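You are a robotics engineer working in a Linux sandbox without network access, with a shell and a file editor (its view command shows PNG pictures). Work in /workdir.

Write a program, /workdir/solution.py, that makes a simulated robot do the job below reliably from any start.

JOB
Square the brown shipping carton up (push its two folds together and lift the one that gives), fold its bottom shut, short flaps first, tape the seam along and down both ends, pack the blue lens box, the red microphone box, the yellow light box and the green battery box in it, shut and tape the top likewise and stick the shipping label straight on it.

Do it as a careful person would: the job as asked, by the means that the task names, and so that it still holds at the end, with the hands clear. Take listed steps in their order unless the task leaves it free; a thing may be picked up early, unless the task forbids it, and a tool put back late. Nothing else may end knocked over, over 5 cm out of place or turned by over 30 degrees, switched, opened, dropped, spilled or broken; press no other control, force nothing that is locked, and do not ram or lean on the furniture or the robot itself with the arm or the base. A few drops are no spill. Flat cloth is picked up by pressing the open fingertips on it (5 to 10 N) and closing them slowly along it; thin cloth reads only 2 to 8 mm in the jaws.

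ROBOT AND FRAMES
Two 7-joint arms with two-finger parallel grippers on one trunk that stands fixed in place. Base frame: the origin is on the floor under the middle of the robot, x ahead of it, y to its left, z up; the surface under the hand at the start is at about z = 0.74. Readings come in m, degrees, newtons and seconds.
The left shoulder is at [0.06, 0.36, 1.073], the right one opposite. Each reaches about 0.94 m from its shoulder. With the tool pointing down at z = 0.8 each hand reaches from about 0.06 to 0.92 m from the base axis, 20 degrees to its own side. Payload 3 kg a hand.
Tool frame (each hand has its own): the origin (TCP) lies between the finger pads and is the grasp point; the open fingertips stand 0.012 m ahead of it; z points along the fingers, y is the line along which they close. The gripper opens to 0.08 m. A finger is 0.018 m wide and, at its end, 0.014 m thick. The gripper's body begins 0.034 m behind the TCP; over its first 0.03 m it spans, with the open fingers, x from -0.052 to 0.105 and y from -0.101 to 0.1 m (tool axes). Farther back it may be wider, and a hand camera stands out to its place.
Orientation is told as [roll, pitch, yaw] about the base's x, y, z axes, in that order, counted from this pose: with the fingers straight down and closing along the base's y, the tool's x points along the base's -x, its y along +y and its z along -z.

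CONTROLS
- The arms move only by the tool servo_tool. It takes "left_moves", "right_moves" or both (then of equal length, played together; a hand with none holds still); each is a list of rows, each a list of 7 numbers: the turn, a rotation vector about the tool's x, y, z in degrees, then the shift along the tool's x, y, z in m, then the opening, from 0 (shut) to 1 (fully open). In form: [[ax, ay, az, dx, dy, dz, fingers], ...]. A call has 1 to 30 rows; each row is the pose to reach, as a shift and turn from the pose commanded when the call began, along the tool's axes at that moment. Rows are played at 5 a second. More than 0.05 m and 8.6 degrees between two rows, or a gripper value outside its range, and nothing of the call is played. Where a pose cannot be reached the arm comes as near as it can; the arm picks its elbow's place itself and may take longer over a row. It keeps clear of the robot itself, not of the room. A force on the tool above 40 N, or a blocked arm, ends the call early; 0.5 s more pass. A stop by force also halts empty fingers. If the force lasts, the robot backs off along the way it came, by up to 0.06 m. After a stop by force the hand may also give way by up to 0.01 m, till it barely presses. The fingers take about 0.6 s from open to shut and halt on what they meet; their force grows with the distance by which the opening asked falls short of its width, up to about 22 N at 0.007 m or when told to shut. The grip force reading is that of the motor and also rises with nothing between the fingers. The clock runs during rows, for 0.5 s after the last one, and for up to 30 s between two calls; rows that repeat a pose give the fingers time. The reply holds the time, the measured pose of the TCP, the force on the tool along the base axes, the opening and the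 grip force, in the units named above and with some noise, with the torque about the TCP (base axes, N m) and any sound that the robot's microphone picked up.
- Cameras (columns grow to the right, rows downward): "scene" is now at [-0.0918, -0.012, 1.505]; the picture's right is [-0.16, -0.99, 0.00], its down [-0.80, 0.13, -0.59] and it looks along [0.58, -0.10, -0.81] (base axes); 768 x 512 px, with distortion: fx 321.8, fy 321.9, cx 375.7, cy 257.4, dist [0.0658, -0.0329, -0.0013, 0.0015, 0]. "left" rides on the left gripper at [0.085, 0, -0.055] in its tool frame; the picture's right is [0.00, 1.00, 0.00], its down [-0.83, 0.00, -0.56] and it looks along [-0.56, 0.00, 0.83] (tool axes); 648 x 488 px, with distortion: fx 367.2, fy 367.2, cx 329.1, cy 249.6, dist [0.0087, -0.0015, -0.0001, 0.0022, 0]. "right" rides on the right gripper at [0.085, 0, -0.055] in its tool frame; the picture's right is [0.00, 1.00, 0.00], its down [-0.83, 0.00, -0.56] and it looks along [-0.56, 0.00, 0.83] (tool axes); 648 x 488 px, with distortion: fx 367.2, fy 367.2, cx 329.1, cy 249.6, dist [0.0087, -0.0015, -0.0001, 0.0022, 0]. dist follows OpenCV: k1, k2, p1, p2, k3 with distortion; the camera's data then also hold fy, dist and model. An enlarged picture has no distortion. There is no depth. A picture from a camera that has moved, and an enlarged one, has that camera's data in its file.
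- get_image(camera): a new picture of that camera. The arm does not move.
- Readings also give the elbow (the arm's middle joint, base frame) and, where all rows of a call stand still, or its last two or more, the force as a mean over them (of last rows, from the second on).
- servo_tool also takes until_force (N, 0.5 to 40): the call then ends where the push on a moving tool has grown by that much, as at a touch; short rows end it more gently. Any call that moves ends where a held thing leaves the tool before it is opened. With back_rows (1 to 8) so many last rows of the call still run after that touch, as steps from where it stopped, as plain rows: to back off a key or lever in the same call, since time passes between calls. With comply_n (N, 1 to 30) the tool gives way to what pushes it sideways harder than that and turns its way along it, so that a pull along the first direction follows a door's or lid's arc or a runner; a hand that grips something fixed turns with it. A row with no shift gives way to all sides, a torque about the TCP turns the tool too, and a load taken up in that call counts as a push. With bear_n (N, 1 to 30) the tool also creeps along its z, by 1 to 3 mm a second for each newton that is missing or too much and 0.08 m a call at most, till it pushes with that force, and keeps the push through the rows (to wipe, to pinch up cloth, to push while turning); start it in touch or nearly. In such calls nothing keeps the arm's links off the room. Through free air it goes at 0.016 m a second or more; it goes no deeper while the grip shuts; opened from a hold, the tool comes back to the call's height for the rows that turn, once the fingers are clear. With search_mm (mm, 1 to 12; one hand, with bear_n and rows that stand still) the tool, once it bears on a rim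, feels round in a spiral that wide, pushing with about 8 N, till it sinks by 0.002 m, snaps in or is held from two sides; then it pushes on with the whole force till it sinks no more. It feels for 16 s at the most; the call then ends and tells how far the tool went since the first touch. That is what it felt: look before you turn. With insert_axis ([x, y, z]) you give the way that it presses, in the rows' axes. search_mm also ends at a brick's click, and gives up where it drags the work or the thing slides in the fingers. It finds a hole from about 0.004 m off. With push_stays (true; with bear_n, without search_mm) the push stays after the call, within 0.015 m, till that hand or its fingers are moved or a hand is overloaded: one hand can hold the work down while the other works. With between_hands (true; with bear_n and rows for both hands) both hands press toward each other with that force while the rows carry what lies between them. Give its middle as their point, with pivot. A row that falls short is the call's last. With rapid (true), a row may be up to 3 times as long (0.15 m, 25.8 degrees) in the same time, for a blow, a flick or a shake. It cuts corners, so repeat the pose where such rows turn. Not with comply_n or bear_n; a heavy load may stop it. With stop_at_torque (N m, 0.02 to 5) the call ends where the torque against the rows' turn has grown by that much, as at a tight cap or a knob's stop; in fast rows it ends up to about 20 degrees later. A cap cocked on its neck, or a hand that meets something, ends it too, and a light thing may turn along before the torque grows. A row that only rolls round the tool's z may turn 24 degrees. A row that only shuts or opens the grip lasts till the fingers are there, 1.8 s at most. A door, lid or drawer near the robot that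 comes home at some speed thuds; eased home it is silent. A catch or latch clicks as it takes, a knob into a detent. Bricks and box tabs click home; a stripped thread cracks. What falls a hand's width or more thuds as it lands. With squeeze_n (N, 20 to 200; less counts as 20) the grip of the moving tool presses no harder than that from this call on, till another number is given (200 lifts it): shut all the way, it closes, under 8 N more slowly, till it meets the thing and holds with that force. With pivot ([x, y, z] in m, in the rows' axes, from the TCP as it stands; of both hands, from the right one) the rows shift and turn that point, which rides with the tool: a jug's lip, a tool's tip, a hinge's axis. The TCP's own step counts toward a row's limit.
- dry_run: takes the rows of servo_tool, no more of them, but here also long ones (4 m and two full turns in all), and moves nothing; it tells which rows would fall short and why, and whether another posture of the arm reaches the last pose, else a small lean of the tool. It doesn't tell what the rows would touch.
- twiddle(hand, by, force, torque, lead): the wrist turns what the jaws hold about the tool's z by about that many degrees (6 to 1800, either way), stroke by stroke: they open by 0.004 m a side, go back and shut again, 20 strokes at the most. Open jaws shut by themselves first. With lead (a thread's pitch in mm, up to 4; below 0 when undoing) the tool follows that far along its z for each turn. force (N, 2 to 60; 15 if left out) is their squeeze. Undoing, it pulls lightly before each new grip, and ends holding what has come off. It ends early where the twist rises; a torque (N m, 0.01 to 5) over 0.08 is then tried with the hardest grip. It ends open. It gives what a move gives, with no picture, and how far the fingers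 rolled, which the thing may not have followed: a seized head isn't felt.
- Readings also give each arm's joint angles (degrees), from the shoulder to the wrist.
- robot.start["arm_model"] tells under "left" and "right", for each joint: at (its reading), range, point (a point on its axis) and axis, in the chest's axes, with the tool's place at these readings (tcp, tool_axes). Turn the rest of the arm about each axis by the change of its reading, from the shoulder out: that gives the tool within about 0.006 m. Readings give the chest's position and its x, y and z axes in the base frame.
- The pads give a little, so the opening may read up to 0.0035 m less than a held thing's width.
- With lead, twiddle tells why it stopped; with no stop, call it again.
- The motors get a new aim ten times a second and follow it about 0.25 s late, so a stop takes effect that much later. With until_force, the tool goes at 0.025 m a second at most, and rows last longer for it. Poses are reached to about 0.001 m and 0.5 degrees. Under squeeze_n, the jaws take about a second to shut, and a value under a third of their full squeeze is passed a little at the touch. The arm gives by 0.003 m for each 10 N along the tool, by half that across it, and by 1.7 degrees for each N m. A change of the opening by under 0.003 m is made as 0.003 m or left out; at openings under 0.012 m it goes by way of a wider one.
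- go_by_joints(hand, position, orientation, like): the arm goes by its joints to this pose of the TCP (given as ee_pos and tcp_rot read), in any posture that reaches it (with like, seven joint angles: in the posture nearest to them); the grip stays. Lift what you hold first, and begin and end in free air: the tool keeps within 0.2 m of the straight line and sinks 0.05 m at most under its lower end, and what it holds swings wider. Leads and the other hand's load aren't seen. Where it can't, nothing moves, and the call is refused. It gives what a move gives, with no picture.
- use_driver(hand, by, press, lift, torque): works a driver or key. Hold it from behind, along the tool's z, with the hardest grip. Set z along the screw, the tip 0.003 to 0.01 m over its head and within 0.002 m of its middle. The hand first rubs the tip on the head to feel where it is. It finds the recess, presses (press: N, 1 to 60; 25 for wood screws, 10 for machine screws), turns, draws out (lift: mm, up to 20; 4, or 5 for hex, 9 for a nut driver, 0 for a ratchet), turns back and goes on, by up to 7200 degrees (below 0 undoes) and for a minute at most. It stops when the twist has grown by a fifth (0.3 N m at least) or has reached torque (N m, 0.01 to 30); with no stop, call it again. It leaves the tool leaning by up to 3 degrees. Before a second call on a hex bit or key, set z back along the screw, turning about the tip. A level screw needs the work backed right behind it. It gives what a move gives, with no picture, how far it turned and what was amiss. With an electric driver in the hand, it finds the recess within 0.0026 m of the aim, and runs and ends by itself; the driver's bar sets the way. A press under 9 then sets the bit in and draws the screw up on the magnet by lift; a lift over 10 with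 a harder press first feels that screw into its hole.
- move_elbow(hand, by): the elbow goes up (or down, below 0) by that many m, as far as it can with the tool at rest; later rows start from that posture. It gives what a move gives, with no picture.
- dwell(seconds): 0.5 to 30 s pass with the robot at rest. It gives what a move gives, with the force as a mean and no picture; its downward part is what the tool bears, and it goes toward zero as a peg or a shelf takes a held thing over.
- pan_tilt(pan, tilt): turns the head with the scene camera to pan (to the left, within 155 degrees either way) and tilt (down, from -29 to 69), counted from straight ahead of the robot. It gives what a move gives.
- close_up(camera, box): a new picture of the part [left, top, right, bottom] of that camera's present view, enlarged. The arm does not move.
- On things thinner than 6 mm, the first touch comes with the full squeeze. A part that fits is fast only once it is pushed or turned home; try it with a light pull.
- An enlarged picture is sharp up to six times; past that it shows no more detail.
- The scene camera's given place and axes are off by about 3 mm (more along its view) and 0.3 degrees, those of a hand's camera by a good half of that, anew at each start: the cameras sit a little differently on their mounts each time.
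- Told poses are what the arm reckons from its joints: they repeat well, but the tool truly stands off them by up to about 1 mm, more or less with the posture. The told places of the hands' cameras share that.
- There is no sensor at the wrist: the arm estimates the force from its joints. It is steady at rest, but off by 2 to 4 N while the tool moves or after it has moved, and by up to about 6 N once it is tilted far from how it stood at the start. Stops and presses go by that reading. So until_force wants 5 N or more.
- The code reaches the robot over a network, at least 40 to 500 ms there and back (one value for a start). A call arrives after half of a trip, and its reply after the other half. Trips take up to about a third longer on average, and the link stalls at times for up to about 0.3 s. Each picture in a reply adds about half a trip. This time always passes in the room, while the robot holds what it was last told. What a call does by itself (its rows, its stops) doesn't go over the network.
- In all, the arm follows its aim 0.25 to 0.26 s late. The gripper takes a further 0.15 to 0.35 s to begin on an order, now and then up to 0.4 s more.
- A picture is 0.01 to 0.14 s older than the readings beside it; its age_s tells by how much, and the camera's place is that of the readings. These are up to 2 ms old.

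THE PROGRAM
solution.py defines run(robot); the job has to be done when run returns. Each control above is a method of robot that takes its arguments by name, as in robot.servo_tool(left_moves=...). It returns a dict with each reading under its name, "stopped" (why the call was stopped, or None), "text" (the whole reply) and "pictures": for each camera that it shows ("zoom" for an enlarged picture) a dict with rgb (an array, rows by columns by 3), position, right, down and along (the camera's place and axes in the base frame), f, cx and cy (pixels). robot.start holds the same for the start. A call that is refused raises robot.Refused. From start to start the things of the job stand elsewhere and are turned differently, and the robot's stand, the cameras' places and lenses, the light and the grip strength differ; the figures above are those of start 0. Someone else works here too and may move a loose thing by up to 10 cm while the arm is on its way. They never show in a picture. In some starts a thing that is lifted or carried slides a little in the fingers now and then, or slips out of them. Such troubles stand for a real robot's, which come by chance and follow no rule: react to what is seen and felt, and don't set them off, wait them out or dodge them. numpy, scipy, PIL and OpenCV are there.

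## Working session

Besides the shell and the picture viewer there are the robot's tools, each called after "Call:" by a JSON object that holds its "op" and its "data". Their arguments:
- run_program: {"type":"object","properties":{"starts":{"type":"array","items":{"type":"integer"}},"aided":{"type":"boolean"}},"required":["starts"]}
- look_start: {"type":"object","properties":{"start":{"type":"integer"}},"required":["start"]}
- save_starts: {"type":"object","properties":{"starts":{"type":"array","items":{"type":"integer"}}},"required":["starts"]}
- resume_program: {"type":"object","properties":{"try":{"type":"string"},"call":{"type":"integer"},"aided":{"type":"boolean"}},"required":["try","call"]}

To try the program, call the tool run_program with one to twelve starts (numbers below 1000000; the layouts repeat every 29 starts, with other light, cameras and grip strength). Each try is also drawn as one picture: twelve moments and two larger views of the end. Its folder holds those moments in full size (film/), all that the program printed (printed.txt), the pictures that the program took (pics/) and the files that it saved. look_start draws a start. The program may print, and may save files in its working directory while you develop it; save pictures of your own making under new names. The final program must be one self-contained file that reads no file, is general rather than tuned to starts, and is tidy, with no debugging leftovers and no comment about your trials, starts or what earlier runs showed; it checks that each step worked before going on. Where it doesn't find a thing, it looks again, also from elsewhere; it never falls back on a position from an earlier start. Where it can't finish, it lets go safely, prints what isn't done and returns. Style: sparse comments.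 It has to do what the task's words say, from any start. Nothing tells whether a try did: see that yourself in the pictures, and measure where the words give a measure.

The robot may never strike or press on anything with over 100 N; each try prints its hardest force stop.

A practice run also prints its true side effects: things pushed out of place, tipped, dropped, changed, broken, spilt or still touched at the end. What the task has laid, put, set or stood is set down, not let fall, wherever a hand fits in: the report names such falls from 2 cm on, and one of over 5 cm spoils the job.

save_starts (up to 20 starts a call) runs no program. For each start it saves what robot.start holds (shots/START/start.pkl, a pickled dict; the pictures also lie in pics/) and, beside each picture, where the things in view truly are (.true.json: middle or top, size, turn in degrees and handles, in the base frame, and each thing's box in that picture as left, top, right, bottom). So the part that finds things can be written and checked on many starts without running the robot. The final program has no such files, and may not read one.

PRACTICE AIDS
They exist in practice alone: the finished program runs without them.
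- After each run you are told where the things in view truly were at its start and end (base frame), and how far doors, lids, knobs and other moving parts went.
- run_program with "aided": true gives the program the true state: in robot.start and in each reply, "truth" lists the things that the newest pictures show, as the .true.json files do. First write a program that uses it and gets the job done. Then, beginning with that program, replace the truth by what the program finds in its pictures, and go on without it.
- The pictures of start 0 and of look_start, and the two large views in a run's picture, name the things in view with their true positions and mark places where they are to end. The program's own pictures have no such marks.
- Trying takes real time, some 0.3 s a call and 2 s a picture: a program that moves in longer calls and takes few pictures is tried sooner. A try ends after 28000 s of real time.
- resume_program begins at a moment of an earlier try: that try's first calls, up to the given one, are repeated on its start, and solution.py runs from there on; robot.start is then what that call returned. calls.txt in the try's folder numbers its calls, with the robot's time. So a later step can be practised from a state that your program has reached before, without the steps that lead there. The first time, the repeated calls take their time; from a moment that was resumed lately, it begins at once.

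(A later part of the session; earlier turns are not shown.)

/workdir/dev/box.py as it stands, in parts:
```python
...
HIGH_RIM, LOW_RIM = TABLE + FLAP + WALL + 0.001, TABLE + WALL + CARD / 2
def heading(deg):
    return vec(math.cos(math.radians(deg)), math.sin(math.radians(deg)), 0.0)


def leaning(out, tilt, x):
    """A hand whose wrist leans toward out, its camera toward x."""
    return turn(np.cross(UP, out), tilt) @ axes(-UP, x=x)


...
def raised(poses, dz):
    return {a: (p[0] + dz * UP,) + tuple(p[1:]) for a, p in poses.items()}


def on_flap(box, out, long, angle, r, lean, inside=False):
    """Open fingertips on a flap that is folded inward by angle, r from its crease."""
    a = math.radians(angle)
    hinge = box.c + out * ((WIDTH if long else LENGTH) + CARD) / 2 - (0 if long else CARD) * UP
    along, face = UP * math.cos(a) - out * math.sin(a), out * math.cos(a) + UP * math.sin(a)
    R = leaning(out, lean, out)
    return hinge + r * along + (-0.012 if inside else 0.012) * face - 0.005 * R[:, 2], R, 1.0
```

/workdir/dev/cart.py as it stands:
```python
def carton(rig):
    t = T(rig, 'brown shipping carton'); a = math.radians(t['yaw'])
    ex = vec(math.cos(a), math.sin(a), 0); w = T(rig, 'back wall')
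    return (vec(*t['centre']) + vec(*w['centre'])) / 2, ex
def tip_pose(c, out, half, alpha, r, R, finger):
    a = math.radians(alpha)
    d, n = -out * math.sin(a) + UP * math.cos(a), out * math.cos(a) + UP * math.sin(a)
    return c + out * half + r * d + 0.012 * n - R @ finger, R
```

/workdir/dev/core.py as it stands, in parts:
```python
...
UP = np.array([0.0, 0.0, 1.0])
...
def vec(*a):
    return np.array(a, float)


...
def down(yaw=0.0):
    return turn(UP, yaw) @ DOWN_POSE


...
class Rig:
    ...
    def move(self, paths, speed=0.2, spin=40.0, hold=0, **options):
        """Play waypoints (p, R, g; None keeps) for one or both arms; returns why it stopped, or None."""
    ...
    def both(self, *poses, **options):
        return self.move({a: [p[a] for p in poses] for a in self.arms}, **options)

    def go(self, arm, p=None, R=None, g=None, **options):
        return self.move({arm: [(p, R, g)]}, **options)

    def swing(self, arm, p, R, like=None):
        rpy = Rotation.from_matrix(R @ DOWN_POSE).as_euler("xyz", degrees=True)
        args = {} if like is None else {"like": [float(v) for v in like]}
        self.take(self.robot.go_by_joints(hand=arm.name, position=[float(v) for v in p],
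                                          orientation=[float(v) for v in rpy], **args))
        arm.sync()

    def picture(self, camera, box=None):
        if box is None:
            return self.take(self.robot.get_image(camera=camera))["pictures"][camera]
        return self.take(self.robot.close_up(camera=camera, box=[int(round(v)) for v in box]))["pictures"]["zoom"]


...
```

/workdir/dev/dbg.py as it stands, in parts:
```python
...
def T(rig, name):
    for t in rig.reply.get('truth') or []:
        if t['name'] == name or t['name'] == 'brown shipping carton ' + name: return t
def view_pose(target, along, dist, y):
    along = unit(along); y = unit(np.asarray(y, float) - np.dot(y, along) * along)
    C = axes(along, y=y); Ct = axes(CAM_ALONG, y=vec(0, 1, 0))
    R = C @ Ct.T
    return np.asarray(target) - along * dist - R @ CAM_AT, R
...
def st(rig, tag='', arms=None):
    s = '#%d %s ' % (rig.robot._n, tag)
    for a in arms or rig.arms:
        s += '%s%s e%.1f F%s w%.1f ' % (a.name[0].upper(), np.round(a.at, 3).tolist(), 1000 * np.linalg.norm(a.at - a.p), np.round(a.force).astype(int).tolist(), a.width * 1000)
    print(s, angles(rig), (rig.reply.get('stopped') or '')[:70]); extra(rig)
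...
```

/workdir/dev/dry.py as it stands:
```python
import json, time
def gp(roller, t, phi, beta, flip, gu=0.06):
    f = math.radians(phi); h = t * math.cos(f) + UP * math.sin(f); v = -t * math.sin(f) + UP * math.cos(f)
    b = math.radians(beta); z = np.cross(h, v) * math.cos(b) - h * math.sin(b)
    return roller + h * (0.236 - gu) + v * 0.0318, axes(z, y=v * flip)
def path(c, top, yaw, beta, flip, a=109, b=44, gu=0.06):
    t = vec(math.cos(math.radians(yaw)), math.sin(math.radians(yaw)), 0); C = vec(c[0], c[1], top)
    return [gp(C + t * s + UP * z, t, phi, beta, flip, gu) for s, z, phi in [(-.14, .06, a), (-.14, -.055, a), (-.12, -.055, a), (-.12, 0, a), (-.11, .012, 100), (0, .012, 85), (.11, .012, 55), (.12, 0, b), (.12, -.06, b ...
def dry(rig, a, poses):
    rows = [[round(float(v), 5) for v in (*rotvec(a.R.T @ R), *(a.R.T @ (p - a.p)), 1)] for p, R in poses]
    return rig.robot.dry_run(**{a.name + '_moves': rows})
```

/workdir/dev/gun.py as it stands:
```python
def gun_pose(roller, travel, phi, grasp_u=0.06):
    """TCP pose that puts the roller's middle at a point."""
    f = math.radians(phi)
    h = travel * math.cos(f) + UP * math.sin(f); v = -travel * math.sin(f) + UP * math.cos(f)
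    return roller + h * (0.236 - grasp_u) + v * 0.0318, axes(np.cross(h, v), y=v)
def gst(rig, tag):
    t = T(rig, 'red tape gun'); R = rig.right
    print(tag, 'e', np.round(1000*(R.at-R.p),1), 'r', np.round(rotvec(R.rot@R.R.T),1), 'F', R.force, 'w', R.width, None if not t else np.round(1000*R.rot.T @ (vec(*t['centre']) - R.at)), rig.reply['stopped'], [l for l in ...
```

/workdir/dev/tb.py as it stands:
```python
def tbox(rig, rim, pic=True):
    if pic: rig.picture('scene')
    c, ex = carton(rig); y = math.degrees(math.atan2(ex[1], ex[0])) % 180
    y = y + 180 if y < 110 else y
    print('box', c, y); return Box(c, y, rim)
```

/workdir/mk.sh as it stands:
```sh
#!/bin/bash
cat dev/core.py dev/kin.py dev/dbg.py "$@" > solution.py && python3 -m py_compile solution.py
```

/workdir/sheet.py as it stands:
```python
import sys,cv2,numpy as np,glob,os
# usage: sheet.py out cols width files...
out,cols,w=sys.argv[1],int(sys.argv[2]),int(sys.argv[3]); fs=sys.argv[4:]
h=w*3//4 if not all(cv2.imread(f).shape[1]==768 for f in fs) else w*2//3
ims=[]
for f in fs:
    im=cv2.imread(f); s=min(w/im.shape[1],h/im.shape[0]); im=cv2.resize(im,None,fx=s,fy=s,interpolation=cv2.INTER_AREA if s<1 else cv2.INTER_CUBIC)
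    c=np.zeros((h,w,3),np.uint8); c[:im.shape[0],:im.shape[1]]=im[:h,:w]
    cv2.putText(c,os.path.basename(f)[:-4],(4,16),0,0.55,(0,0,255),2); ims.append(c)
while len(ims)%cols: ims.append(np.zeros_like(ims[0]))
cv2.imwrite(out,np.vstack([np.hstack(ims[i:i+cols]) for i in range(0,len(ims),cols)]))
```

Call:
{"op": "resume_program", "data": {"try": "032_start25", "call": 121, "aided": true}}

```text
start 25: the program ran to its end; ended at 385 s after 56 calls; force stops 0; side effects: none; picture: runs/033_start25/film.png
truly, at the start (base frame, m): brown shipping carton middle [0.557, 0.113, 0.742], turned -92.0 degrees; blue lens box middle [0.708, 0.387, 0.766], turned -86.0 degrees; brown shipping carton inside top [0.512, 0.115, 0.823], turned -92.0 degrees; red microphone box middle [0.682, 0.299, 0.76], turned -2.0 degrees; yellow light box middle [0.575, 0.389, 0.759], turned 3.0 degrees; green battery box middle [0.558, 0.299, 0.758], turned -5.0 degrees; shipping label middle [0.7, -0.397, 0.825], turned -90.0 degrees; brown shipping carton back bottom flap middle [0.459, -0.043, 0.751], turned to 0.0 degrees (shut 90.0, open 0.0); brown shipping carton back wall middle [0.551, -0.047, 0.751], turned to 178.0 degrees (shut 90.0, open 0.0); brown shipping carton back top flap middle [0.642, -0.05, 0.751], turned to 0.0 degrees (shut 90.0, open 0.0); brown shipping carton front bottom flap middle [0.466, 0.117, 0.742], turned to 0.0 degrees (shut 90.0, open 0.0); shallow goods tray middle [0.63, 0.345, 0.747], turned -90.0 degrees; brown shipping carton left bottom flap middle [0.471, 0.147, 0.748], turned to 0.0 degrees (shut 90.0, open 0.0); brown shipping carton left wall middle [0.558, 0.143, 0.748], turned to 2.0 degrees (shut 90.0,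 open 0.0); brown shipping carton front top flap middle [0.648, 0.109, 0.742], turned to 0.0 degrees (shut 90.0, open 0.0); brown shipping carton left top flap middle [0.646, 0.14, 0.748], turned to 0.0 degrees (shut 90.0, open 0.0)
truly, at the end (base frame, m): brown shipping carton middle [0.58, 0.1, 0.792], turned 0.0 degrees; blue lens box middle [0.584, 0.054, 0.8], turned -180.0 degrees; red microphone box middle [0.533, 0.031, 0.763], turned -96.0 degrees; yellow light box middle [0.624, 0.032, 0.762], turned -90.0 degrees; green battery box middle [0.579, -0.017, 0.777], turned -88.0 degrees; shipping label middle [0.7, -0.397, 0.825], turned -90.0 degrees; brown shipping carton front top flap middle [0.58, 0.127, 0.873], turned to -42.1 degrees (shut 90.0, open 0.0); shallow goods tray middle [0.63, 0.345, 0.747], turned -90.0 degrees; brown shipping carton back top flap middle [0.585, -0.091, 0.873], turned to -41.6 degrees (shut 90.0, open 0.0); red tape gun middle [0.637, -0.274, 0.779], turned 9.0 degrees; packing tool board middle [0.64, -0.335, 0.745], turned -90.0 degrees; brown shipping carton left top flap middle [0.47, 0.018, 0.88], turned to -0.3 degrees (shut 90.0, open 0.0); brown shipping carton back wall middle [0.585, -0.064, 0.792], turned to 91.9 degrees (shut 90.0, open 0.0); label feeder middle [0.726, -0.397, 0.787], turned -90.0 degrees; brown shipping carton right top flap middle [0.694, 0.018, 0.88], turned to 0.1 degrees (shut 90.0, open 0.0); brown shipping carton front bottom flap middle [0.58, 0.059, 0.742], turned to 90.3 degrees (shut 90.0, open 0.0)
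truly, parts that move: brown shipping carton back bottom flap turns from 90 (shut) to 0 (open) degrees: 0 at the start, 0 to 90.4 on the way, 90.1 at the end; brown shipping carton back wall turns from 90 (shut) to 0 (open) degrees: 178 at the start, 91.9 to 178 on the way, 91.9 at the end; brown shipping carton back top flap turns from 90 (shut) to 0 (open) degrees: 0 at the start, -83.5 to 1.3 on the way, -41.6 at the end; brown shipping carton front bottom flap turns from 90 (shut) to 0 (open) degrees: 0 at the start, 0 to 90.4 on the way, 90.3 at the end; brown shipping carton left bottom flap turns from 90 (shut) to 0 (open) degrees: 0 at the start, 0 to 96.6 on the way, 90 at the end; brown shipping carton left wall turns from 90 (shut) to 0 (open) degrees: 2 at the start, 2 to 88.1 on the way, 88.1 at the end; brown shipping carton front top flap turns from 90 (shut) to 0 (open) degrees: 0 at the start, -84.4 to 0 on the way, -42.1 at the end; brown shipping carton left top flap turns from 90 (shut) to 0 (open) degrees: 0 at the start, -0.3 to 0 on the way, -0.3 at the end
n L[0.582, 0.029, 0.853] e1.2 F[1, 0, -1] w51.7  C[0.58, 0.1, 0.792] y0 t90 bbf=90 btf=-42 bw=92 fbf=90 ftf=-42 rbf=90 
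#33 down L[0.609, 0.03, 0.792] e1.0 F[2, 1, -1] w51.7  C[0.58, 0.1, 0.792] y0 t90 bbf=90 btf=-42 bw=92 fbf=90 ftf=-42 lbf=90 rbf=90 
     {'name': 'yellow light box', 'centre': [0.615, 0.031, 0.779], 'size': [0.085, 0.052, 0.03], 'yaw': -90.0, 'tilt': 23, 'foot_top_z': [0.755, 0.803]}
     {'name': 'yellow light box', 'centre': [0.624, 0.032, 0.762], 'size': [0.085, 0.052, 0.03], 'yaw': -90.0, 'tilt': 0, 'foot_top_z': [0.747, 0.777]}
#35 out L[0.582, 0.031, 0.973] e0.7 F[2, -1, -3] w63.7  C[0.58, 0.1, 0.792] y0 t90 bbf=90 btf=-42 bw=92 fbf=90 ftf=-42 lbf=90 
box [0.5825 0.0185 0.792 ] 180.0
#41 green battery box L[0.582, -0.017, 0.973] e0.8 F[1, 2, -3] w43.7  C[0.58, 0.1, 0.792] y0 t90 bbf=90 btf=-42 bw=92 ftf=-42 lbf=90 rbf=90 
0.0437 [-15.3  43.9  65.6  97.8 -45.5  71.6 -27. ]
#42 in L[0.581, -0.017, 0.853] e1.6 F[1, 0, -2] w43.7  C[0.58, 0.1, 0.792] y0 t90 bbf=90 btf=-42 bw=92 fbf=90 lbf=90 rbf=90 
#43 down L[0.582, -0.017, 0.812] e1.6 F[-1, 0, 2] w43.7  C[0.58, 0.1, 0.792] y0 t90 bbf=90 btf=-43 bw=92 fbf=90 lbf=90 rbf=90 
     {'name': 'green battery box', 'centre': [0.583, -0.016, 0.799], 'size': [0.066, 0.044, 0.028], 'yaw': -90.0, 'tilt': 1, 'foot_top_z': [0.785, 0.814]}
     {'name': 'green battery box', 'centre': [0.579, -0.018, 0.777], 'size': [0.066, 0.044, 0.028], 'yaw': -88.0, 'tilt': 43, 'foot_top_z': [0.744, 0.811]}
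#45 out L[0.582, -0.017, 0.973] e0.8 F[1, -1, -2] w55.7  C[0.58, 0.1, 0.792] y0 t90 bbf=90 btf=-42 bw=92 ftf=-42 lbf=90 rbf=90 
box [0.5825 0.018  0.792 ] 180.0
#51 blue lens box L[0.582, 0.052, 0.973] e0.7 F[0, -1, -4] w57.7  C[0.58, 0.1, 0.792] y0 t90 btf=-42 bw=92 fbf=90 ftf=-42 lbf=90 rbf=90 
0.0577 [-13.9  43.7  65.1  96.1 -53.8  90.5 -26.1]
#52 in L[0.582, 0.052, 0.853] e1.2 F[2, -2, -3] w57.7  C[0.58, 0.1, 0.792] y0 t90 bbf=90 bw=92 fbf=90 ftf=-42 lbf=90 rbf=90 
#53 down L[0.582, 0.052, 0.827] e0.8 F[1, 0, -1] w57.7  C[0.58, 0.1, 0.792] y0 t90 bbf=90 bw=92 fbf=90 ftf=-42 lbf=90 rbf=90 
     {'name': 'blue lens box', 'centre': [0.583, 0.054, 0.805], 'size': [0.058, 0.058, 0.044], 'yaw': -180.0, 'tilt': 0, 'foot_top_z': [0.783, 0.827]}
     {'name': 'blue lens box', 'centre': [0.584, 0.054, 0.8], 'size': [0.058, 0.058, 0.044], 'yaw': -180.0, 'tilt': 2, 'foot_top_z': [0.777, 0.823]}
#55 out L[0.582, 0.053, 0.973] e0.8 F[1, -1, -2] w69.7  C[0.58, 0.1, 0.792] y0 t90 btf=-42 bw=92 fbf=90 ftf=-42 lbf=90 rbf=90
```

```bash
cd /workdir
tail -2 runs/033_start25/calls.txt | cut -c1-100
cat > dev/e14.py <<'E'
def run(robot):
    rig = Rig(robot); L, R = rig.arms
    b = tbox(rig, LOW_RIM)
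    side = {L: b.n, R: -b.n}; end = {L: b.t, R: -b.t}
    def short(al, r, lean): return {a: on_flap(b, end[a], False, al, r, lean) for a in rig.arms}
    p = short(-8, 0.06, 0)
    for a in (R, L): rig.swing(a, p[a][0] + 0.1 * UP, p[a][1]); print(a.joints)
    rig.go(L, g=1.0)
    rig.both(p, speed=0.1); st(rig)
    for als in ((10, 30), (50, 70), (85, 98)):
        rig.both(*[short(al, 0.055, al / 5) for al in als], speed=0.06, hold=1); st(rig)
    rig.picture('scene', [250, 130, 510, 330])
    rig.both(short(70, 0.055, 15), short(45, 0.06, 10), raised(short(30, 0.06, 10), 0.07), hold=1); st(rig)
    p = on_flap(b, side[R], True, -55, 0.062, 50)
    rig.go(R, R.p + vec(-0.05, -0.2, 0.03))
    rig.swing(R, p[0] + 0.1 * UP + 0.04 * side[R], p[1]); print(R.joints)
    Rh = leaning(b.n, 8, b.n); hold = b.c + 0.04 * b.n - 0.006 * UP - 0.012 * Rh[:, 2]
    rig.move({L: [(hold + 0.1 * UP + 0.06 * b.t, leaning(b.n, 8, b.n + b.t)), (hold + 0.08 * UP, Rh)]}); print(L.joints)
    rig.go(L, hold, speed=0.05, hold=2); st(rig, 'hold')
    rig.move({R: [(p[0] + 0.03 * side[R] + 0.02 * UP,), p]}, speed=0.1); st(rig)
    for als in ((-35, -15, 0), (20, 40), (55,)):
        rig.move({R: [on_flap(b, side[R], True, al, 0.058, 45) for al in als]}, speed=0.06, hold=1); st(rig)
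    rig.picture('scene', [250, 130, 510, 330])
    p = on_flap(b, side[L], True, -55, 0.062, 50)
    rig.move({L: [(hold + 0.09 * UP + 0.02 * b.n,), (p[0] + 0.09 * UP + 0.03 * side[L], p[1]), (p[0] + 0.03 * side[L] + 0.02 * UP,), p]}, speed=0.12); st(rig)
    for als in ((-35, -15, 0), (20, 40), (55,)):
        rig.move({L: [on_flap(b, side[L], True, al, 0.058, 45) for al in als]}, speed=0.06, hold=1); st(rig)
    rig.both(*[{a: on_flap(b, side[a], True, al, 0.055, 40) for a in rig.arms} for al in (72, 89)], speed=0.06, hold=2); st(rig)
    rig.both({a: (a.p + 0.05 * UP + 0.05 * side[a],) for a in rig.arms}, {a: (a.p + 0.13 * UP + 0.15 * side[a],) for a in rig.arms}, hold=2); st(rig)
    rig.picture('scene', [250, 130, 510, 330])
E
./mk.sh dev/dry.py dev/cart.py dev/box.py dev/tb.py dev/e14.py
```

```text
176 384.5 s servo_tool
177 384.8 s close_up
```

Call:
{"op": "resume_program", "data": {"try": "033_start25", "call": 177, "aided": true}}

```text
start 25: the program ran to its end; ended at 435 s after 26 calls; force stops 0; side effects: none; picture: runs/034_start25/film.png
truly, at the start (base frame, m): brown shipping carton middle [0.557, 0.113, 0.742], turned -92.0 degrees; blue lens box middle [0.708, 0.387, 0.766], turned -86.0 degrees; brown shipping carton inside top [0.512, 0.115, 0.823], turned -92.0 degrees; red microphone box middle [0.682, 0.299, 0.76], turned -2.0 degrees; yellow light box middle [0.575, 0.389, 0.759], turned 3.0 degrees; green battery box middle [0.558, 0.299, 0.758], turned -5.0 degrees; shipping label middle [0.7, -0.397, 0.825], turned -90.0 degrees; brown shipping carton back bottom flap middle [0.459, -0.043, 0.751], turned to 0.0 degrees (shut 90.0, open 0.0); brown shipping carton back wall middle [0.551, -0.047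, 0.751], turned to 178.0 degrees (shut 90.0, open 0.0); brown shipping carton back top flap middle [0.642, -0.05, 0.751], turned to 0.0 degrees (shut 90.0, open 0.0); brown shipping carton front bottom flap middle [0.466, 0.117, 0.742], turned to 0.0 degrees (shut 90.0, open 0.0); shallow goods tray middle [0.63, 0.345, 0.747], turned -90.0 degrees; brown shipping carton left bottom flap middle [0.471, 0.147, 0.748], turned to 0.0 degrees (shut 90.0, open 0.0); brown shipping carton left wall middle [0.558, 0.143, 0.748], turned to 2.0 degrees (shut 90.0, open 0.0); brown shipping carton front top flap middle [0.648, 0.109, 0.742], turned to 0.0 degrees (shut 90.0, open 0.0); brown shipping carton left top flap middle [0.646, 0.14, 0.748], turned to 0.0 degrees (shut 90.0, open 0.0)
truly, at the end (base frame, m): brown shipping carton middle [0.574, 0.101, 0.792], turned 0.0 degrees; blue lens box middle [0.577, 0.054, 0.8], turned -179.0 degrees; yellow light box middle [0.618, 0.033, 0.762], turned -90.0 degrees; shipping label middle [0.7, -0.397, 0.825], turned -90.0 degrees; brown shipping carton front top flap middle [0.574, 0.073, 0.873], turned to 43.0 degrees (shut 90.0, open 0.0); brown shipping carton back top flap middle [0.577, -0.035, 0.873], turned to 42.9 degrees (shut 90.0, open 0.0); brown shipping carton back wall middle [0.577, -0.063, 0.792], turned to 91.1 degrees (shut 90.0, open 0.0); brown shipping carton right top flap middle [0.647, 0.018, 0.841], turned to 87.6 degrees (shut 90.0, open 0.0); brown shipping carton left top flap middle [0.504, 0.019, 0.841], turned to 87.6 degrees (shut 90.0, open 0.0); red tape gun middle [0.637, -0.274, 0.779], turned 9.0 degrees; brown shipping carton back bottom flap middle [0.577, -0.022, 0.742], turned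 to 90.0 degrees (shut 90.0, open 0.0); brown shipping carton right wall middle [0.687, 0.019, 0.792], turned to 88.9 degrees (shut 90.0, open 0.0); shallow goods tray middle [0.63, 0.345, 0.747], turned -90.0 degrees; brown shipping carton left wall middle [0.464, 0.019, 0.792], turned to 88.9 degrees (shut 90.0, open 0.0); packing tool board middle [0.64, -0.335, 0.745], turned -90.0 degrees; brown shipping carton right bottom flap middle [0.647, 0.018, 0.745], turned to 89.8 degrees (shut 90.0, open 0.0)
truly, parts that move: brown shipping carton back bottom flap turns from 90 (shut) to 0 (open) degrees: 0 at the start, 0 to 90.2 on the way, 90 at the end; brown shipping carton back wall turns from 90 (shut) to 0 (open) degrees: 178 at the start, 91.1 to 178 on the way, 91.1 at the end; brown shipping carton back top flap turns from 90 (shut) to 0 (open) degrees: 0 at the start, -83.5 to 87.2 on the way, 42.9 at the end; brown shipping carton front bottom flap turns from 90 (shut) to 0 (open) degrees: 0 at the start, 0 to 90.4 on the way, 90.1 at the end; brown shipping carton left bottom flap turns from 90 (shut) to 0 (open) degrees: 0 at the start, 0 to 93 on the way, 89.9 at the end; brown shipping carton left wall turns from 90 (shut) to 0 (open) degrees: 2 at the start, 2 to 88.9 on the way, 88.9 at the end; brown shipping carton front top flap turns from 90 (shut) to 0 (open) degrees: 0 at the start, -84.4 to 87.6 on the way, 43 at the end; brown shipping carton left top flap turns from 90 (shut) to 0 (open) degrees: 0 at the start, -0.3 to 96.7 on the way, 87.6 at the end
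1.8 F[-1, 1, 4] w79.8 R[0.641, 0.017, 0.85] e1.9 F[2, 1, 5] w79.8  C[0.582, 0.099, 0.792] y-2 t90 btf=-42 bw=92 fbf=90 ftf=-42 lbf=90 ltf=96 rbf=90 rtf=96 
#11  L[0.49, 0.02, 0.972] e2.3 F[0, 0, -2] w79.8 R[0.676, 0.018, 0.972] e0.5 F[0, 1, 0] w79.8  C[0.582, 0.099, 0.792] y-2 t90 btf=-42 bw=92 fbf=90 ftf=-42 lbf=90 ltf=50 rbf=90 rtf=50 
[ -46.3   17.1   57.8  128.9   52.6   45.9 -119.8]
[-111.9  -24.   138.3  116.4   32.5   46.2  -83.7]
#15 hold L[0.586, 0.064, 0.855] e8.1 F[0, 5, 13] w79.8 R[0.582, -0.165, 0.972] e0.5 F[0, 2, -3] w79.8  C[0.574, 0.1, 0.792] y-1 t90 bbf=90 btf=-42 bw=92 fbf=90 ftf=-45 lbf=90 ltf=89 rbf=90 rtf=89 
#16  L[0.586, 0.064, 0.855] e8.0 F[-1, 5, 13] w79.8 R[0.583, -0.126, 0.872] e0.8 F[0, 1, -2] w79.8  C[0.574, 0.1, 0.792] y-1 t90 bbf=90 btf=-42 bw=92 fbf=90 ftf=-45 lbf=90 ltf=89 rbf=90 rtf=89 
#17  L[0.586, 0.064, 0.855] e7.8 F[-1, 6, 12] w79.8 R[0.583, -0.08, 0.905] e0.9 F[-1, -1, -3] w79.8  C[0.574, 0.1, 0.792] y-1 t90 bbf=90 bw=92 fbf=90 ftf=-45 lbf=90 ltf=90 rbf=90 rtf=89 
#18  L[0.586, 0.064, 0.855] e7.8 F[-1, 6, 12] w79.8 R[0.583, -0.041, 0.9] e1.5 F[-1, -4, -2] w79.8  C[0.574, 0.1, 0.792] y-1 t90 bbf=90 btf=37 bw=92 fbf=90 ftf=-45 lbf=90 ltf=90 rbf=90 rtf=89 
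#19  L[0.586, 0.064, 0.855] e7.8 F[-1, 6, 12] w79.8 R[0.583, -0.029, 0.891] e2.6 F[1, -5, -1] w79.8  C[0.574, 0.1, 0.792] y-1 t90 bbf=90 btf=50 bw=92 fbf=90 ftf=-45 lbf=90 ltf=90 rbf=90 rtf=89 
#21  L[0.583, 0.163, 0.872] e1.4 F[0, 0, 0] w79.8 R[0.583, -0.027, 0.892] e2.2 F[0, 0, 2] w79.8  C[0.573, 0.102, 0.792] y0 t90 bbf=90 btf=50 bw=92 fbf=90 ftf=-42 ltf=86 rbf=90 rtf=89 
#22  L[0.583, 0.117, 0.904] e1.7 F[-1, 4, -1] w79.8 R[0.583, -0.027, 0.892] e2.1 F[0, 0, 2] w79.8  C[0.573, 0.102, 0.792] y0 t90 bbf=90 btf=50 bw=92 fbf=90 ltf=86 rbf=90 rtf=89 
#23  L[0.584, 0.078, 0.899] e3.1 F[-1, 5, 1] w79.8 R[0.583, -0.028, 0.891] e1.8 F[0, -1, 1] w79.8  C[0.574, 0.101, 0.792] y0 t90 bbf=90 btf=50 bw=91 fbf=90 ftf=36 ltf=87 rbf=90 rtf=88 
#24  L[0.584, 0.067, 0.89] e4.5 F[-2, 7, 2] w79.8 R[0.583, -0.028, 0.891] e1.8 F[0, -1, 1] w79.8  C[0.574, 0.101, 0.792] y0 t90 bbf=90 btf=51 bw=91 fbf=90 ftf=49 ltf=88 rbf=90 rtf=88 
#25  L[0.584, 0.05, 0.862] e3.3 F[-1, 3, 3] w79.8 R[0.583, -0.013, 0.862] e2.5 F[0, -1, 3] w79.8  C[0.574, 0.101, 0.792] y0 t90 bbf=90 btf=87 bw=91 fbf=90 ftf=88 ltf=90 rbf=90 rtf=90 
#26  L[0.584, 0.199, 0.989] e1.5 F[0, 0, -1] w79.8 R[0.582, -0.162, 0.991] e0.9 F[0, 2, -2] w79.8  C[0.574, 0.101, 0.792] y0 t90 bbf=90 btf=43 bw=91 fbf=90 ftf=43 ltf=88 rtf=88
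```

```bash
cd /workdir && head -12 runs/034_start25/printed.txt | cut -c1-220; python3 sheet.py v/a.png 3 500 $(ls runs/034_start25/pics/*zoom.png | tail -3)
```

```text
box [0.5825 0.018  0.792 ] 180.0
[  12.8   46.6   28.3   63.5  -20.8   74.4 -141.1]
[-68.7   0.3 110.1 129.6  -0.6  50.5  41.8]
#6  L[0.452, 0.02, 0.902] e2.3 F[0, 1, -2] w79.8 R[0.714, 0.017, 0.901] e1.2 F[0, 1, -1] w79.8  C[0.58, 0.1, 0.792] y0 t90 btf=-42 bw=92 fbf=90 ftf=-42 lbf=90 rbf=90 
#7  L[0.486, 0.018, 0.897] e0.9 F[-5, -1, 0] w79.8 R[0.679, 0.016, 0.898] e2.1 F[5, 1, 2] w80.0  C[0.582, 0.099, 0.792] y-2 t90 btf=-42 bw=92 fbf=90 ftf=-42 lbf=90 ltf=32 rbf=90 rtf=29 
#8  L[0.517, 0.019, 0.874] e1.2 F[-2, 0, 3] w79.8 R[0.649, 0.017, 0.875] e2.2 F[3, 1, 2] w79.8  C[0.582, 0.099, 0.792] y-2 t90 btf=-42 bw=92 fbf=90 ftf=-42 lbf=90 ltf=68 rbf=90 rtf=66 
#9  L[0.526, 0.019, 0.849] e1.8 F[-1, 1, 4] w79.8 R[0.641, 0.017, 0.85] e1.9 F[2, 1, 5] w79.8  C[0.582, 0.099, 0.792] y-2 t90 btf=-42 bw=92 fbf=90 ftf=-42 lbf=90 ltf=96 rbf=90 rtf=96 
#11  L[0.49, 0.02, 0.972] e2.3 F[0, 0, -2] w79.8 R[0.676, 0.018, 0.972] e0.5 F[0, 1, 0] w79.8  C[0.582, 0.099, 0.792] y-2 t90 btf=-42 bw=92 fbf=90 ftf=-42 lbf=90 ltf=50 rbf=90 rtf=50 
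[ -46.3   17.1   57.8  128.9   52.6   45.9 -119.8]
[-111.9  -24.   138.3  116.4   32.5   46.2  -83.7]
#15 hold L[0.586, 0.064, 0.855] e8.1 F[0, 5, 13] w79.8 R[0.582, -0.165, 0.972] e0.5 F[0, 2, -3] w79.8  C[0.574, 0.1, 0.792] y-1 t90 bbf=90 btf=-42 bw=92 fbf=90 ftf=-45 lbf=90 ltf=89 rbf=90 rtf=89 
#16  L[0.586, 0.064, 0.855] e8.0 F[-1, 5, 13] w79.8 R[0.583, -0.126, 0.872] e0.8 F[0, 1, -2] w79.8  C[0.574, 0.1, 0.792] y-1 t90 bbf=90 btf=-42 bw=92 fbf=90 ftf=-45 lbf=90 ltf=89 rbf=90 rtf=89 
```

View /workdir/v/a.png

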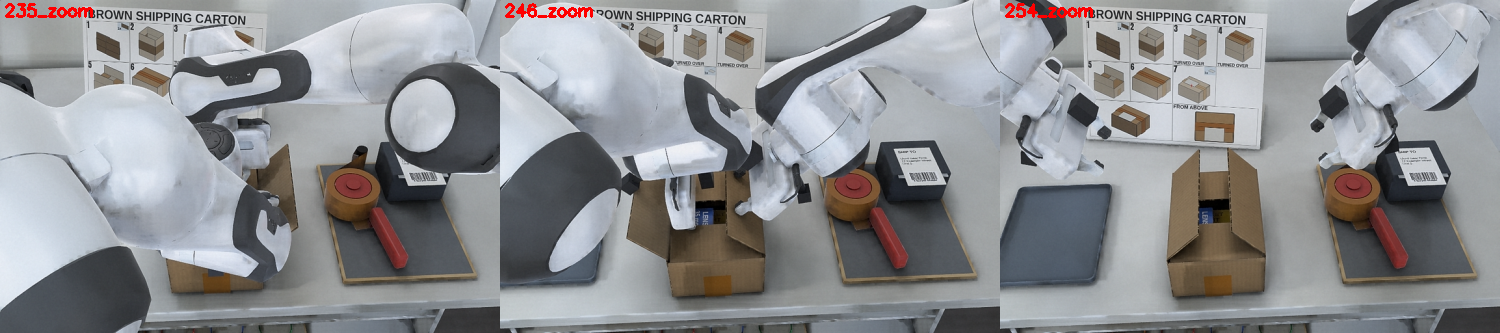

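```bash
cd /workdir
tail -1 runs/034_start25/calls.txt | cut -c1-100
cat > dev/e15.py <<'E'
def run(robot):
    rig = Rig(robot); L, R = rig.arms
    b = tbox(rig, LOW_RIM); t = b.t; c = b.c + 0.003 * UP
    gt = T(rig, 'red tape gun'); u = heading(gt['yaw']); g = vec(*gt['centre']) - 0.0335 * u - 0.0176 * np.cross(UP, u)
    RL = leaning(t, 20, t); hold = c + 0.06 * t - 0.012 * RL[:, 2]
    rig.move({R: [(g + 0.2 * UP, down(gt['yaw']), 0.6), (g + 0.08 * UP,)], L: [(hold + 0.15 * UP + 0.15 * b.n, RL, 0.85)]}, speed=0.15)
    rig.go(R, g, speed=0.08, hold=1); rig.go(R, g=0.0, hold=4); print(R.width)
    rig.go(R, g + 0.03 * UP, speed=0.05); rig.go(R, g + 0.33 * UP, speed=0.15)
    def at(s, z, phi): return gun_pose(c + s * t + z * UP, t, phi)
    def to(ps, tag, **k):
        r = rig.move({R: [at(*p) for p in ps]}, hold=1, **k); st(rig, tag); return r
    p, Rm = at(-0.14, 0.1, 109)
    rig.move({R: [(p - 0.1 * b.n, Rm), (p,)]}, speed=0.15, spin=30); print(R.joints)
    rig.move({L: [(hold + 0.12 * UP,), (hold + 0.065 * UP,)]}); rig.go(L, hold - 0.005 * UP, speed=0.05, hold=2); st(rig, 'held')
    to([(-0.14, -0.06, 109)], 'by wall', speed=0.08)
    to([(-0.120, -0.06, 109)], 'press', speed=0.02)
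    arc = [(-0.11 - 0.012 * math.cos(math.radians(a)), -0.002 + 0.012 * math.sin(math.radians(a)), 109 - a / 10) for a in (20, 45, 70, 90)]
    to([(-0.120, -0.005, 109)] + arc, 'corner', speed=0.03)
    to([(-0.04, 0.008, 92)], 'top', speed=0.04, spin=15)
    RL = leaning(b.n, 35, b.n); hold2 = c + 0.062 * b.n + 0.003 * UP - 0.012 * RL[:, 2]
    rig.move({L: [(hold + 0.06 * UP,), (hold2 + 0.08 * UP + 0.08 * b.n + 0.06 * t, None), (hold2 + 0.04 * UP + 0.02 * b.n, RL, 1)]}); st(rig); rig.go(L, hold2 - 0.005 * UP, speed=0.05, hold=2); st(rig, 'held')
    to([(0.05, 0.007, 75), (0.105, 0.007, 58)], 'top', speed=0.05, spin=15)
    arc = [(0.11 + 0.012 * math.sin(math.radians(a)), -0.004 + 0.012 * math.cos(math.radians(a)), 58 - a / 5.5) for a in (0, 25, 50, 75, 90)]
    to(arc + [(0.120, -0.068, 42)], 'down', speed=0.03)
    for phi in (50, 56):
        f = math.radians(phi)
        to([(0.114 - 0.007 + 0.0255 * math.sin(f) - 0.0113 * math.cos(f), -0.068, phi)], 'cut', speed=0.03, spin=15)
        if 'snap' in rig.heard: break
    to([(0.15, -0.068, phi), (0.16, 0.06, 60)], 'away', speed=0.08)
    rig.move({L: [(L.p + 0.05 * UP,), (L.p + 0.15 * UP + 0.2 * b.n,)]})
    rig.move({R: [(g + 0.33 * UP, down(gt['yaw'])), (g + 0.04 * UP,)]}); rig.go(R, g, speed=0.05, hold=1); st(rig, 'gun down')
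    rig.go(R, g=0.6, hold=3); rig.go(R, g + 0.25 * UP)
    rig.picture('scene', [280, 180, 450, 310])
    pl, Rl = view_pose(c - 0.114 * t - 0.04 * UP, (-0.45, -0.6, -0.6), 0.25, vec(0.8, -0.6, 0)); print(pl)
    rig.swing(L, pl, Rl); rig.picture('left', [124, 100, 524, 400])
    rig.swing(L, vec(0.5, 0.3, 1.05), down(0))
E
./mk.sh dev/dry.py dev/cart.py dev/box.py dev/tb.py dev/gun.py dev/e15.py
```

```text
203 434.5 s close_up
```

Call:
{"op": "resume_program", "data": {"try": "034_start25", "call": 203, "aided": true}}

```text
start 25: the program ran to its end; ended at 518 s after 28 calls; force stops 0; side effects: none; picture: runs/035_start25/film.png
truly, at the start (base frame, m): brown shipping carton middle [0.557, 0.113, 0.742], turned -92.0 degrees; blue lens box middle [0.708, 0.387, 0.766], turned -86.0 degrees; brown shipping carton inside top [0.512, 0.115, 0.823], turned -92.0 degrees; red microphone box middle [0.682, 0.299, 0.76], turned -2.0 degrees; yellow light box middle [0.575, 0.389, 0.759], turned 3.0 degrees; green battery box middle [0.558, 0.299, 0.758], turned -5.0 degrees; shipping label middle [0.7, -0.397, 0.825], turned -90.0 degrees; brown shipping carton back bottom flap middle [0.459, -0.043, 0.751], turned to 0.0 degrees (shut 90.0, open 0.0); brown shipping carton back wall middle [0.551, -0.047, 0.751], turned to 178.0 degrees (shut 90.0, open 0.0); brown shipping carton back top flap middle [0.642, -0.05, 0.751], turned to 0.0 degrees (shut 90.0, open 0.0); brown shipping carton front bottom flap middle [0.466, 0.117, 0.742], turned to 0.0 degrees (shut 90.0, open 0.0); shallow goods tray middle [0.63, 0.345, 0.747], turned -90.0 degrees; brown shipping carton left bottom flap middle [0.471, 0.147, 0.748], turned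 to 0.0 degrees (shut 90.0, open 0.0); brown shipping carton left wall middle [0.558, 0.143, 0.748], turned to 2.0 degrees (shut 90.0, open 0.0); brown shipping carton front top flap middle [0.648, 0.109, 0.742], turned to 0.0 degrees (shut 90.0, open 0.0); brown shipping carton left top flap middle [0.646, 0.14, 0.748], turned to 0.0 degrees (shut 90.0, open 0.0)
truly, at the end (base frame, m): brown shipping carton middle [0.575, 0.1, 0.792], turned 0.0 degrees; yellow light box middle [0.619, 0.033, 0.762], turned -90.0 degrees; shipping label middle [0.7, -0.397, 0.825], turned -90.0 degrees; red tape gun middle [0.637, -0.275, 0.779], turned 9.0 degrees; packing tool board middle [0.64, -0.335, 0.745], turned -90.0 degrees; label feeder middle [0.726, -0.397, 0.787], turned -90.0 degrees; brown shipping carton front top flap middle [0.576, 0.059, 0.843], turned to 90.2 degrees (shut 90.0, open 0.0); brown shipping carton back top flap middle [0.579, -0.023, 0.843], turned to 90.2 degrees (shut 90.0, open 0.0); brown shipping carton back wall middle [0.579, -0.064, 0.792], turned to 91.1 degrees (shut 90.0, open 0.0); shallow goods tray middle [0.63, 0.345, 0.747], turned -90.0 degrees; brown shipping carton left top flap middle [0.506, 0.018, 0.839], turned to 89.9 degrees (shut 90.0, open 0.0); brown shipping carton right top flap middle [0.648, 0.017, 0.839], turned to 89.9 degrees (shut 90.0, open 0.0); brown shipping carton left wall middle [0.465, 0.018, 0.792], turned to 88.9 degrees (shut 90.0, open 0.0); brown shipping carton back bottom flap middle [0.579, -0.023, 0.742], turned to 90.0 degrees (shut 90.0, open 0.0); brown shipping carton front bottom flap middle [0.576, 0.059, 0.742], turned to 90.0 degrees (shut 90.0, open 0.0); brown shipping carton right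 wall middle [0.689, 0.018, 0.792], turned to 88.9 degrees (shut 90.0, open 0.0)
truly, parts that move: brown shipping carton back bottom flap turns from 90 (shut) to 0 (open) degrees: 0 at the start, 0 to 90 on the way, 90 at the end; brown shipping carton back wall turns from 90 (shut) to 0 (open) degrees: 178 at the start, 91.1 to 178 on the way, 91.1 at the end; brown shipping carton back top flap turns from 90 (shut) to 0 (open) degrees: 0 at the start, -41.6 to 90.3 on the way, 90.2 at the end; brown shipping carton front bottom flap turns from 90 (shut) to 0 (open) degrees: 0 at the start, 0 to 90.3 on the way, 90 at the end; brown shipping carton left bottom flap turns from 90 (shut) to 0 (open) degrees: 0 at the start, 0 to 0 on the way, 0 at the end; brown shipping carton left wall turns from 90 (shut) to 0 (open) degrees: 2 at the start, 2 to 88.9 on the way, 88.9 at the end; brown shipping carton front top flap turns from 90 (shut) to 0 (open) degrees: 0 at the start, -45.2 to 90.3 on the way, 90.2 at the end; brown shipping carton left top flap turns from 90 (shut) to 0 (open) degrees: 0 at the start, -0.3 to 96.7 on the way, 89.9 at the end
box [0.5755 0.019  0.792 ] 180.0
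0.0219
[-7.4 58.2 41.9 61.8 64.1 61.  87.7]
#10 held L[0.513, 0.017, 0.859] e7.0 F[1, 0, 16] w66.9 R[0.803, 0.019, 1.102] e0.6 F[0, 2, -9] w21.9  C[0.574, 0.101, 0.792] y0 t90 btf=90 bw=91 fbf=90 ftf=90 ltf=90 rbf=90 rtf=90 
#11 by wall L[0.513, 0.017, 0.859] e7.0 F[2, 0, 15] w66.9 R[0.803, 0.019, 0.942] e0.2 F[0, 4, -8] w21.9  C[0.574, 0.101, 0.792] y0 t90 btf=90 bw=91 fbf=90 ftf=90 ltf=90 rbf=90 rtf=90 
#12 press L[0.513, 0.017, 0.859] e7.0 F[1, 0, 16] w66.9 R[0.785, 0.017, 0.942] e2.7 F[5, 4, -9] w21.9  C[0.574, 0.101, 0.792] y0 t90 btf=90 bw=91 fbf=90 ftf=90 ltf=90 rbf=90 rtf=90 
   > heard: rip
#13 corner L[0.513, 0.017, 0.859] e6.8 F[1, 0, 15] w67.2 R[0.748, 0.018, 1.023] e1.4 F[2, 2, -8] w21.9  C[0.574, 0.101, 0.792] y0 t90 btf=90 bw=91 fbf=90 ftf=90 ltf=90 rbf=90 rtf=90 
   > heard: snap, rip, rip
#14 top L[0.513, 0.017, 0.859] e6.8 F[2, 0, 15] w67.2 R[0.653, 0.018, 1.03] e1.4 F[0, 3, -2] w21.9  C[0.574, 0.101, 0.792] y0 t90 btf=90 bw=91 fbf=90 ftf=90 ltf=90 rbf=90 rtf=90 
   > heard: rip, rip
#15  L[0.576, 0.108, 0.899] e0.6 F[-2, 0, 0] w79.8 R[0.654, 0.018, 1.03] e1.3 F[1, 2, -1] w21.9  C[0.574, 0.101, 0.792] y0 t90 btf=90 bw=91 fbf=90 ftf=90 ltf=90 rbf=90 rtf=90 
#16 held L[0.576, 0.091, 0.86] e6.4 F[-6, 7, 16] w79.4 R[0.653, 0.019, 1.03] e1.3 F[1, 2, -1] w21.9  C[0.574, 0.101, 0.792] y0 t90 btf=90 bw=91 fbf=90 ftf=90 ltf=90 rbf=90 rtf=90 
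#17 top L[0.576, 0.09, 0.86] e6.4 F[-5, 6, 16] w79.4 R[0.404, 0.019, 1.02] e0.8 F[2, 2, 0] w22.1  C[0.574, 0.1, 0.792] y0 t90 btf=90 bw=91 fbf=90 ftf=90 ltf=90 rbf=90 rtf=90 
   > heard: rip, rip, rip, rip
#18 down L[0.577, 0.09, 0.86] e6.4 F[-3, 5, 16] w79.6 R[0.345, 0.02, 0.918] e1.4 F[-2, 1, -8] w21.9  C[0.574, 0.1, 0.792] y0 t90 btf=90 bw=91 fbf=90 ftf=90 ltf=90 rbf=90 rtf=90 
   > heard: rip, snap, rip
#19 cut L[0.578, 0.09, 0.859] e6.4 F[0, 3, 12] w79.6 R[0.364, 0.02, 0.933] e3.5 F[-10, 1, -6] w21.9  C[0.576, 0.1, 0.792] y0 t90 btf=90 bw=91 fbf=90 ftf=90 ltf=90 rbf=90 rtf=90 
#20 away L[0.578, 0.09, 0.859] e6.4 F[0, 2, 12] w79.6 R[0.356, 0.019, 1.074] e1.0 F[1, 3, -9] w21.9  C[0.576, 0.1, 0.792] y0 t90 btf=90 bw=91 fbf=90 ftf=90 ltf=90 rbf=90 rtf=90 
   > heard: snap
#23 gun down L[0.575, 0.288, 1.004] e0.2 F[0, 1, 0] w79.8 R[0.607, -0.297, 0.78] e0.8 F[0, 1, -2] w21.9  C[0.575, 0.1, 0.792] y0 t90 btf=90 bw=91 ftf=90 ltf=90 rbf=90 rtf=90 
[0.7482 0.0972 0.9347]
```

```bash
cd /workdir && python3 sheet.py v/a.png 2 760 $(ls runs/035_start25/pics/*zoom.png | tail -2); grep -n "heard" -B1 runs/025_start25/printed.txt runs/026_start25/printed.txt | cut -c1-150 | tail -30
```

```text
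runs/025_start25/printed.txt-5-#9 up L[0.441, 0.018, 0.938] e4.3 F[-3, -1, 10] w59.1 R[0.746, 0.029, 1.029] e1.9 F[7, 2, -10] w22.1  C[0.503, 0.103, 0
runs/025_start25/printed.txt:6:   > heard: rip
runs/025_start25/printed.txt-7-#10 up L[0.441, 0.018, 0.938] e4.3 F[-3, -1, 10] w59.3 R[0.746, 0.029, 1.053] e1.7 F[5, 3, -9] w22.1  C[0.503, 0.103, 0
runs/025_start25/printed.txt:8:   > heard: rip
--
runs/025_start25/printed.txt-10-#12 top L[0.441, 0.018, 0.937] e4.2 F[1, -2, 8] w59.3 R[0.617, 0.026, 1.111] e1.4 F[1, 2, -6] w21.9  C[0.503, 0.103, 0
runs/025_start25/printed.txt:11:   > heard: rip
runs/025_start25/printed.txt-12-#13 top L[0.441, 0.018, 0.937] e4.2 F[1, -2, 8] w59.3 R[0.586, 0.025, 1.111] e1.5 F[1, 4, -5] w21.9  C[0.503, 0.103, 0
runs/025_start25/printed.txt:13:   > heard: rip
--
runs/026_start25/printed.txt-3-#5 top L[0.503, 0.094, 0.938] e3.5 F[-7, 3, 25] w80.0 R[0.455, 0.018, 1.114] e2.7 F[2, 3, 3] w21.9  C[0.503, 0.1, 0.871
runs/026_start25/printed.txt:4:   > heard: rip, rip
runs/026_start25/printed.txt-5-#6 top L[0.503, 0.093, 0.938] e3.5 F[-7, 3, 25] w80.0 R[0.34, 0.014, 1.102] e1.9 F[1, 2, 4] w22.1  C[0.503, 0.1, 0.871]
runs/026_start25/printed.txt:6:   > heard: rip, rip
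runs/026_start25/printed.txt-7-#7 corner L[0.504, 0.093, 0.938] e3.7 F[-6, 3, 24] w80.0 R[0.256, 0.012, 1.046] e2.6 F[-2, 2, -7] w21.9  C[0.504, 0.1, 
runs/026_start25/printed.txt:8:   > heard: rip
runs/026_start25/printed.txt-9-#8 down L[0.504, 0.093, 0.938] e3.7 F[-5, 3, 24] w80.0 R[0.258, 0.012, 1.02] e2.8 F[-4, 3, -7] w22.1  C[0.504, 0.1, 0.8
runs/026_start25/printed.txt:10:   > heard: rip
runs/026_start25/printed.txt-11-#9 down L[0.504, 0.093, 0.938] e3.8 F[-4, 3, 24] w80.0 R[0.258, 0.012, 0.99] e2.7 F[-4, 3, -8] w22.1  C[0.504, 0.1, 0.
runs/026_start25/printed.txt:12:   > heard: rip
runs/026_start25/printed.txt-13-#10 cut L[0.504, 0.093, 0.938] e3.9 F[-3, 2, 24] w80.0 R[0.295, 0.013, 1.02] e2.7 F[-6, 3, -6] w22.1  C[0.504, 0.1, 0.
runs/026_start25/printed.txt:14:   > heard: snap
```

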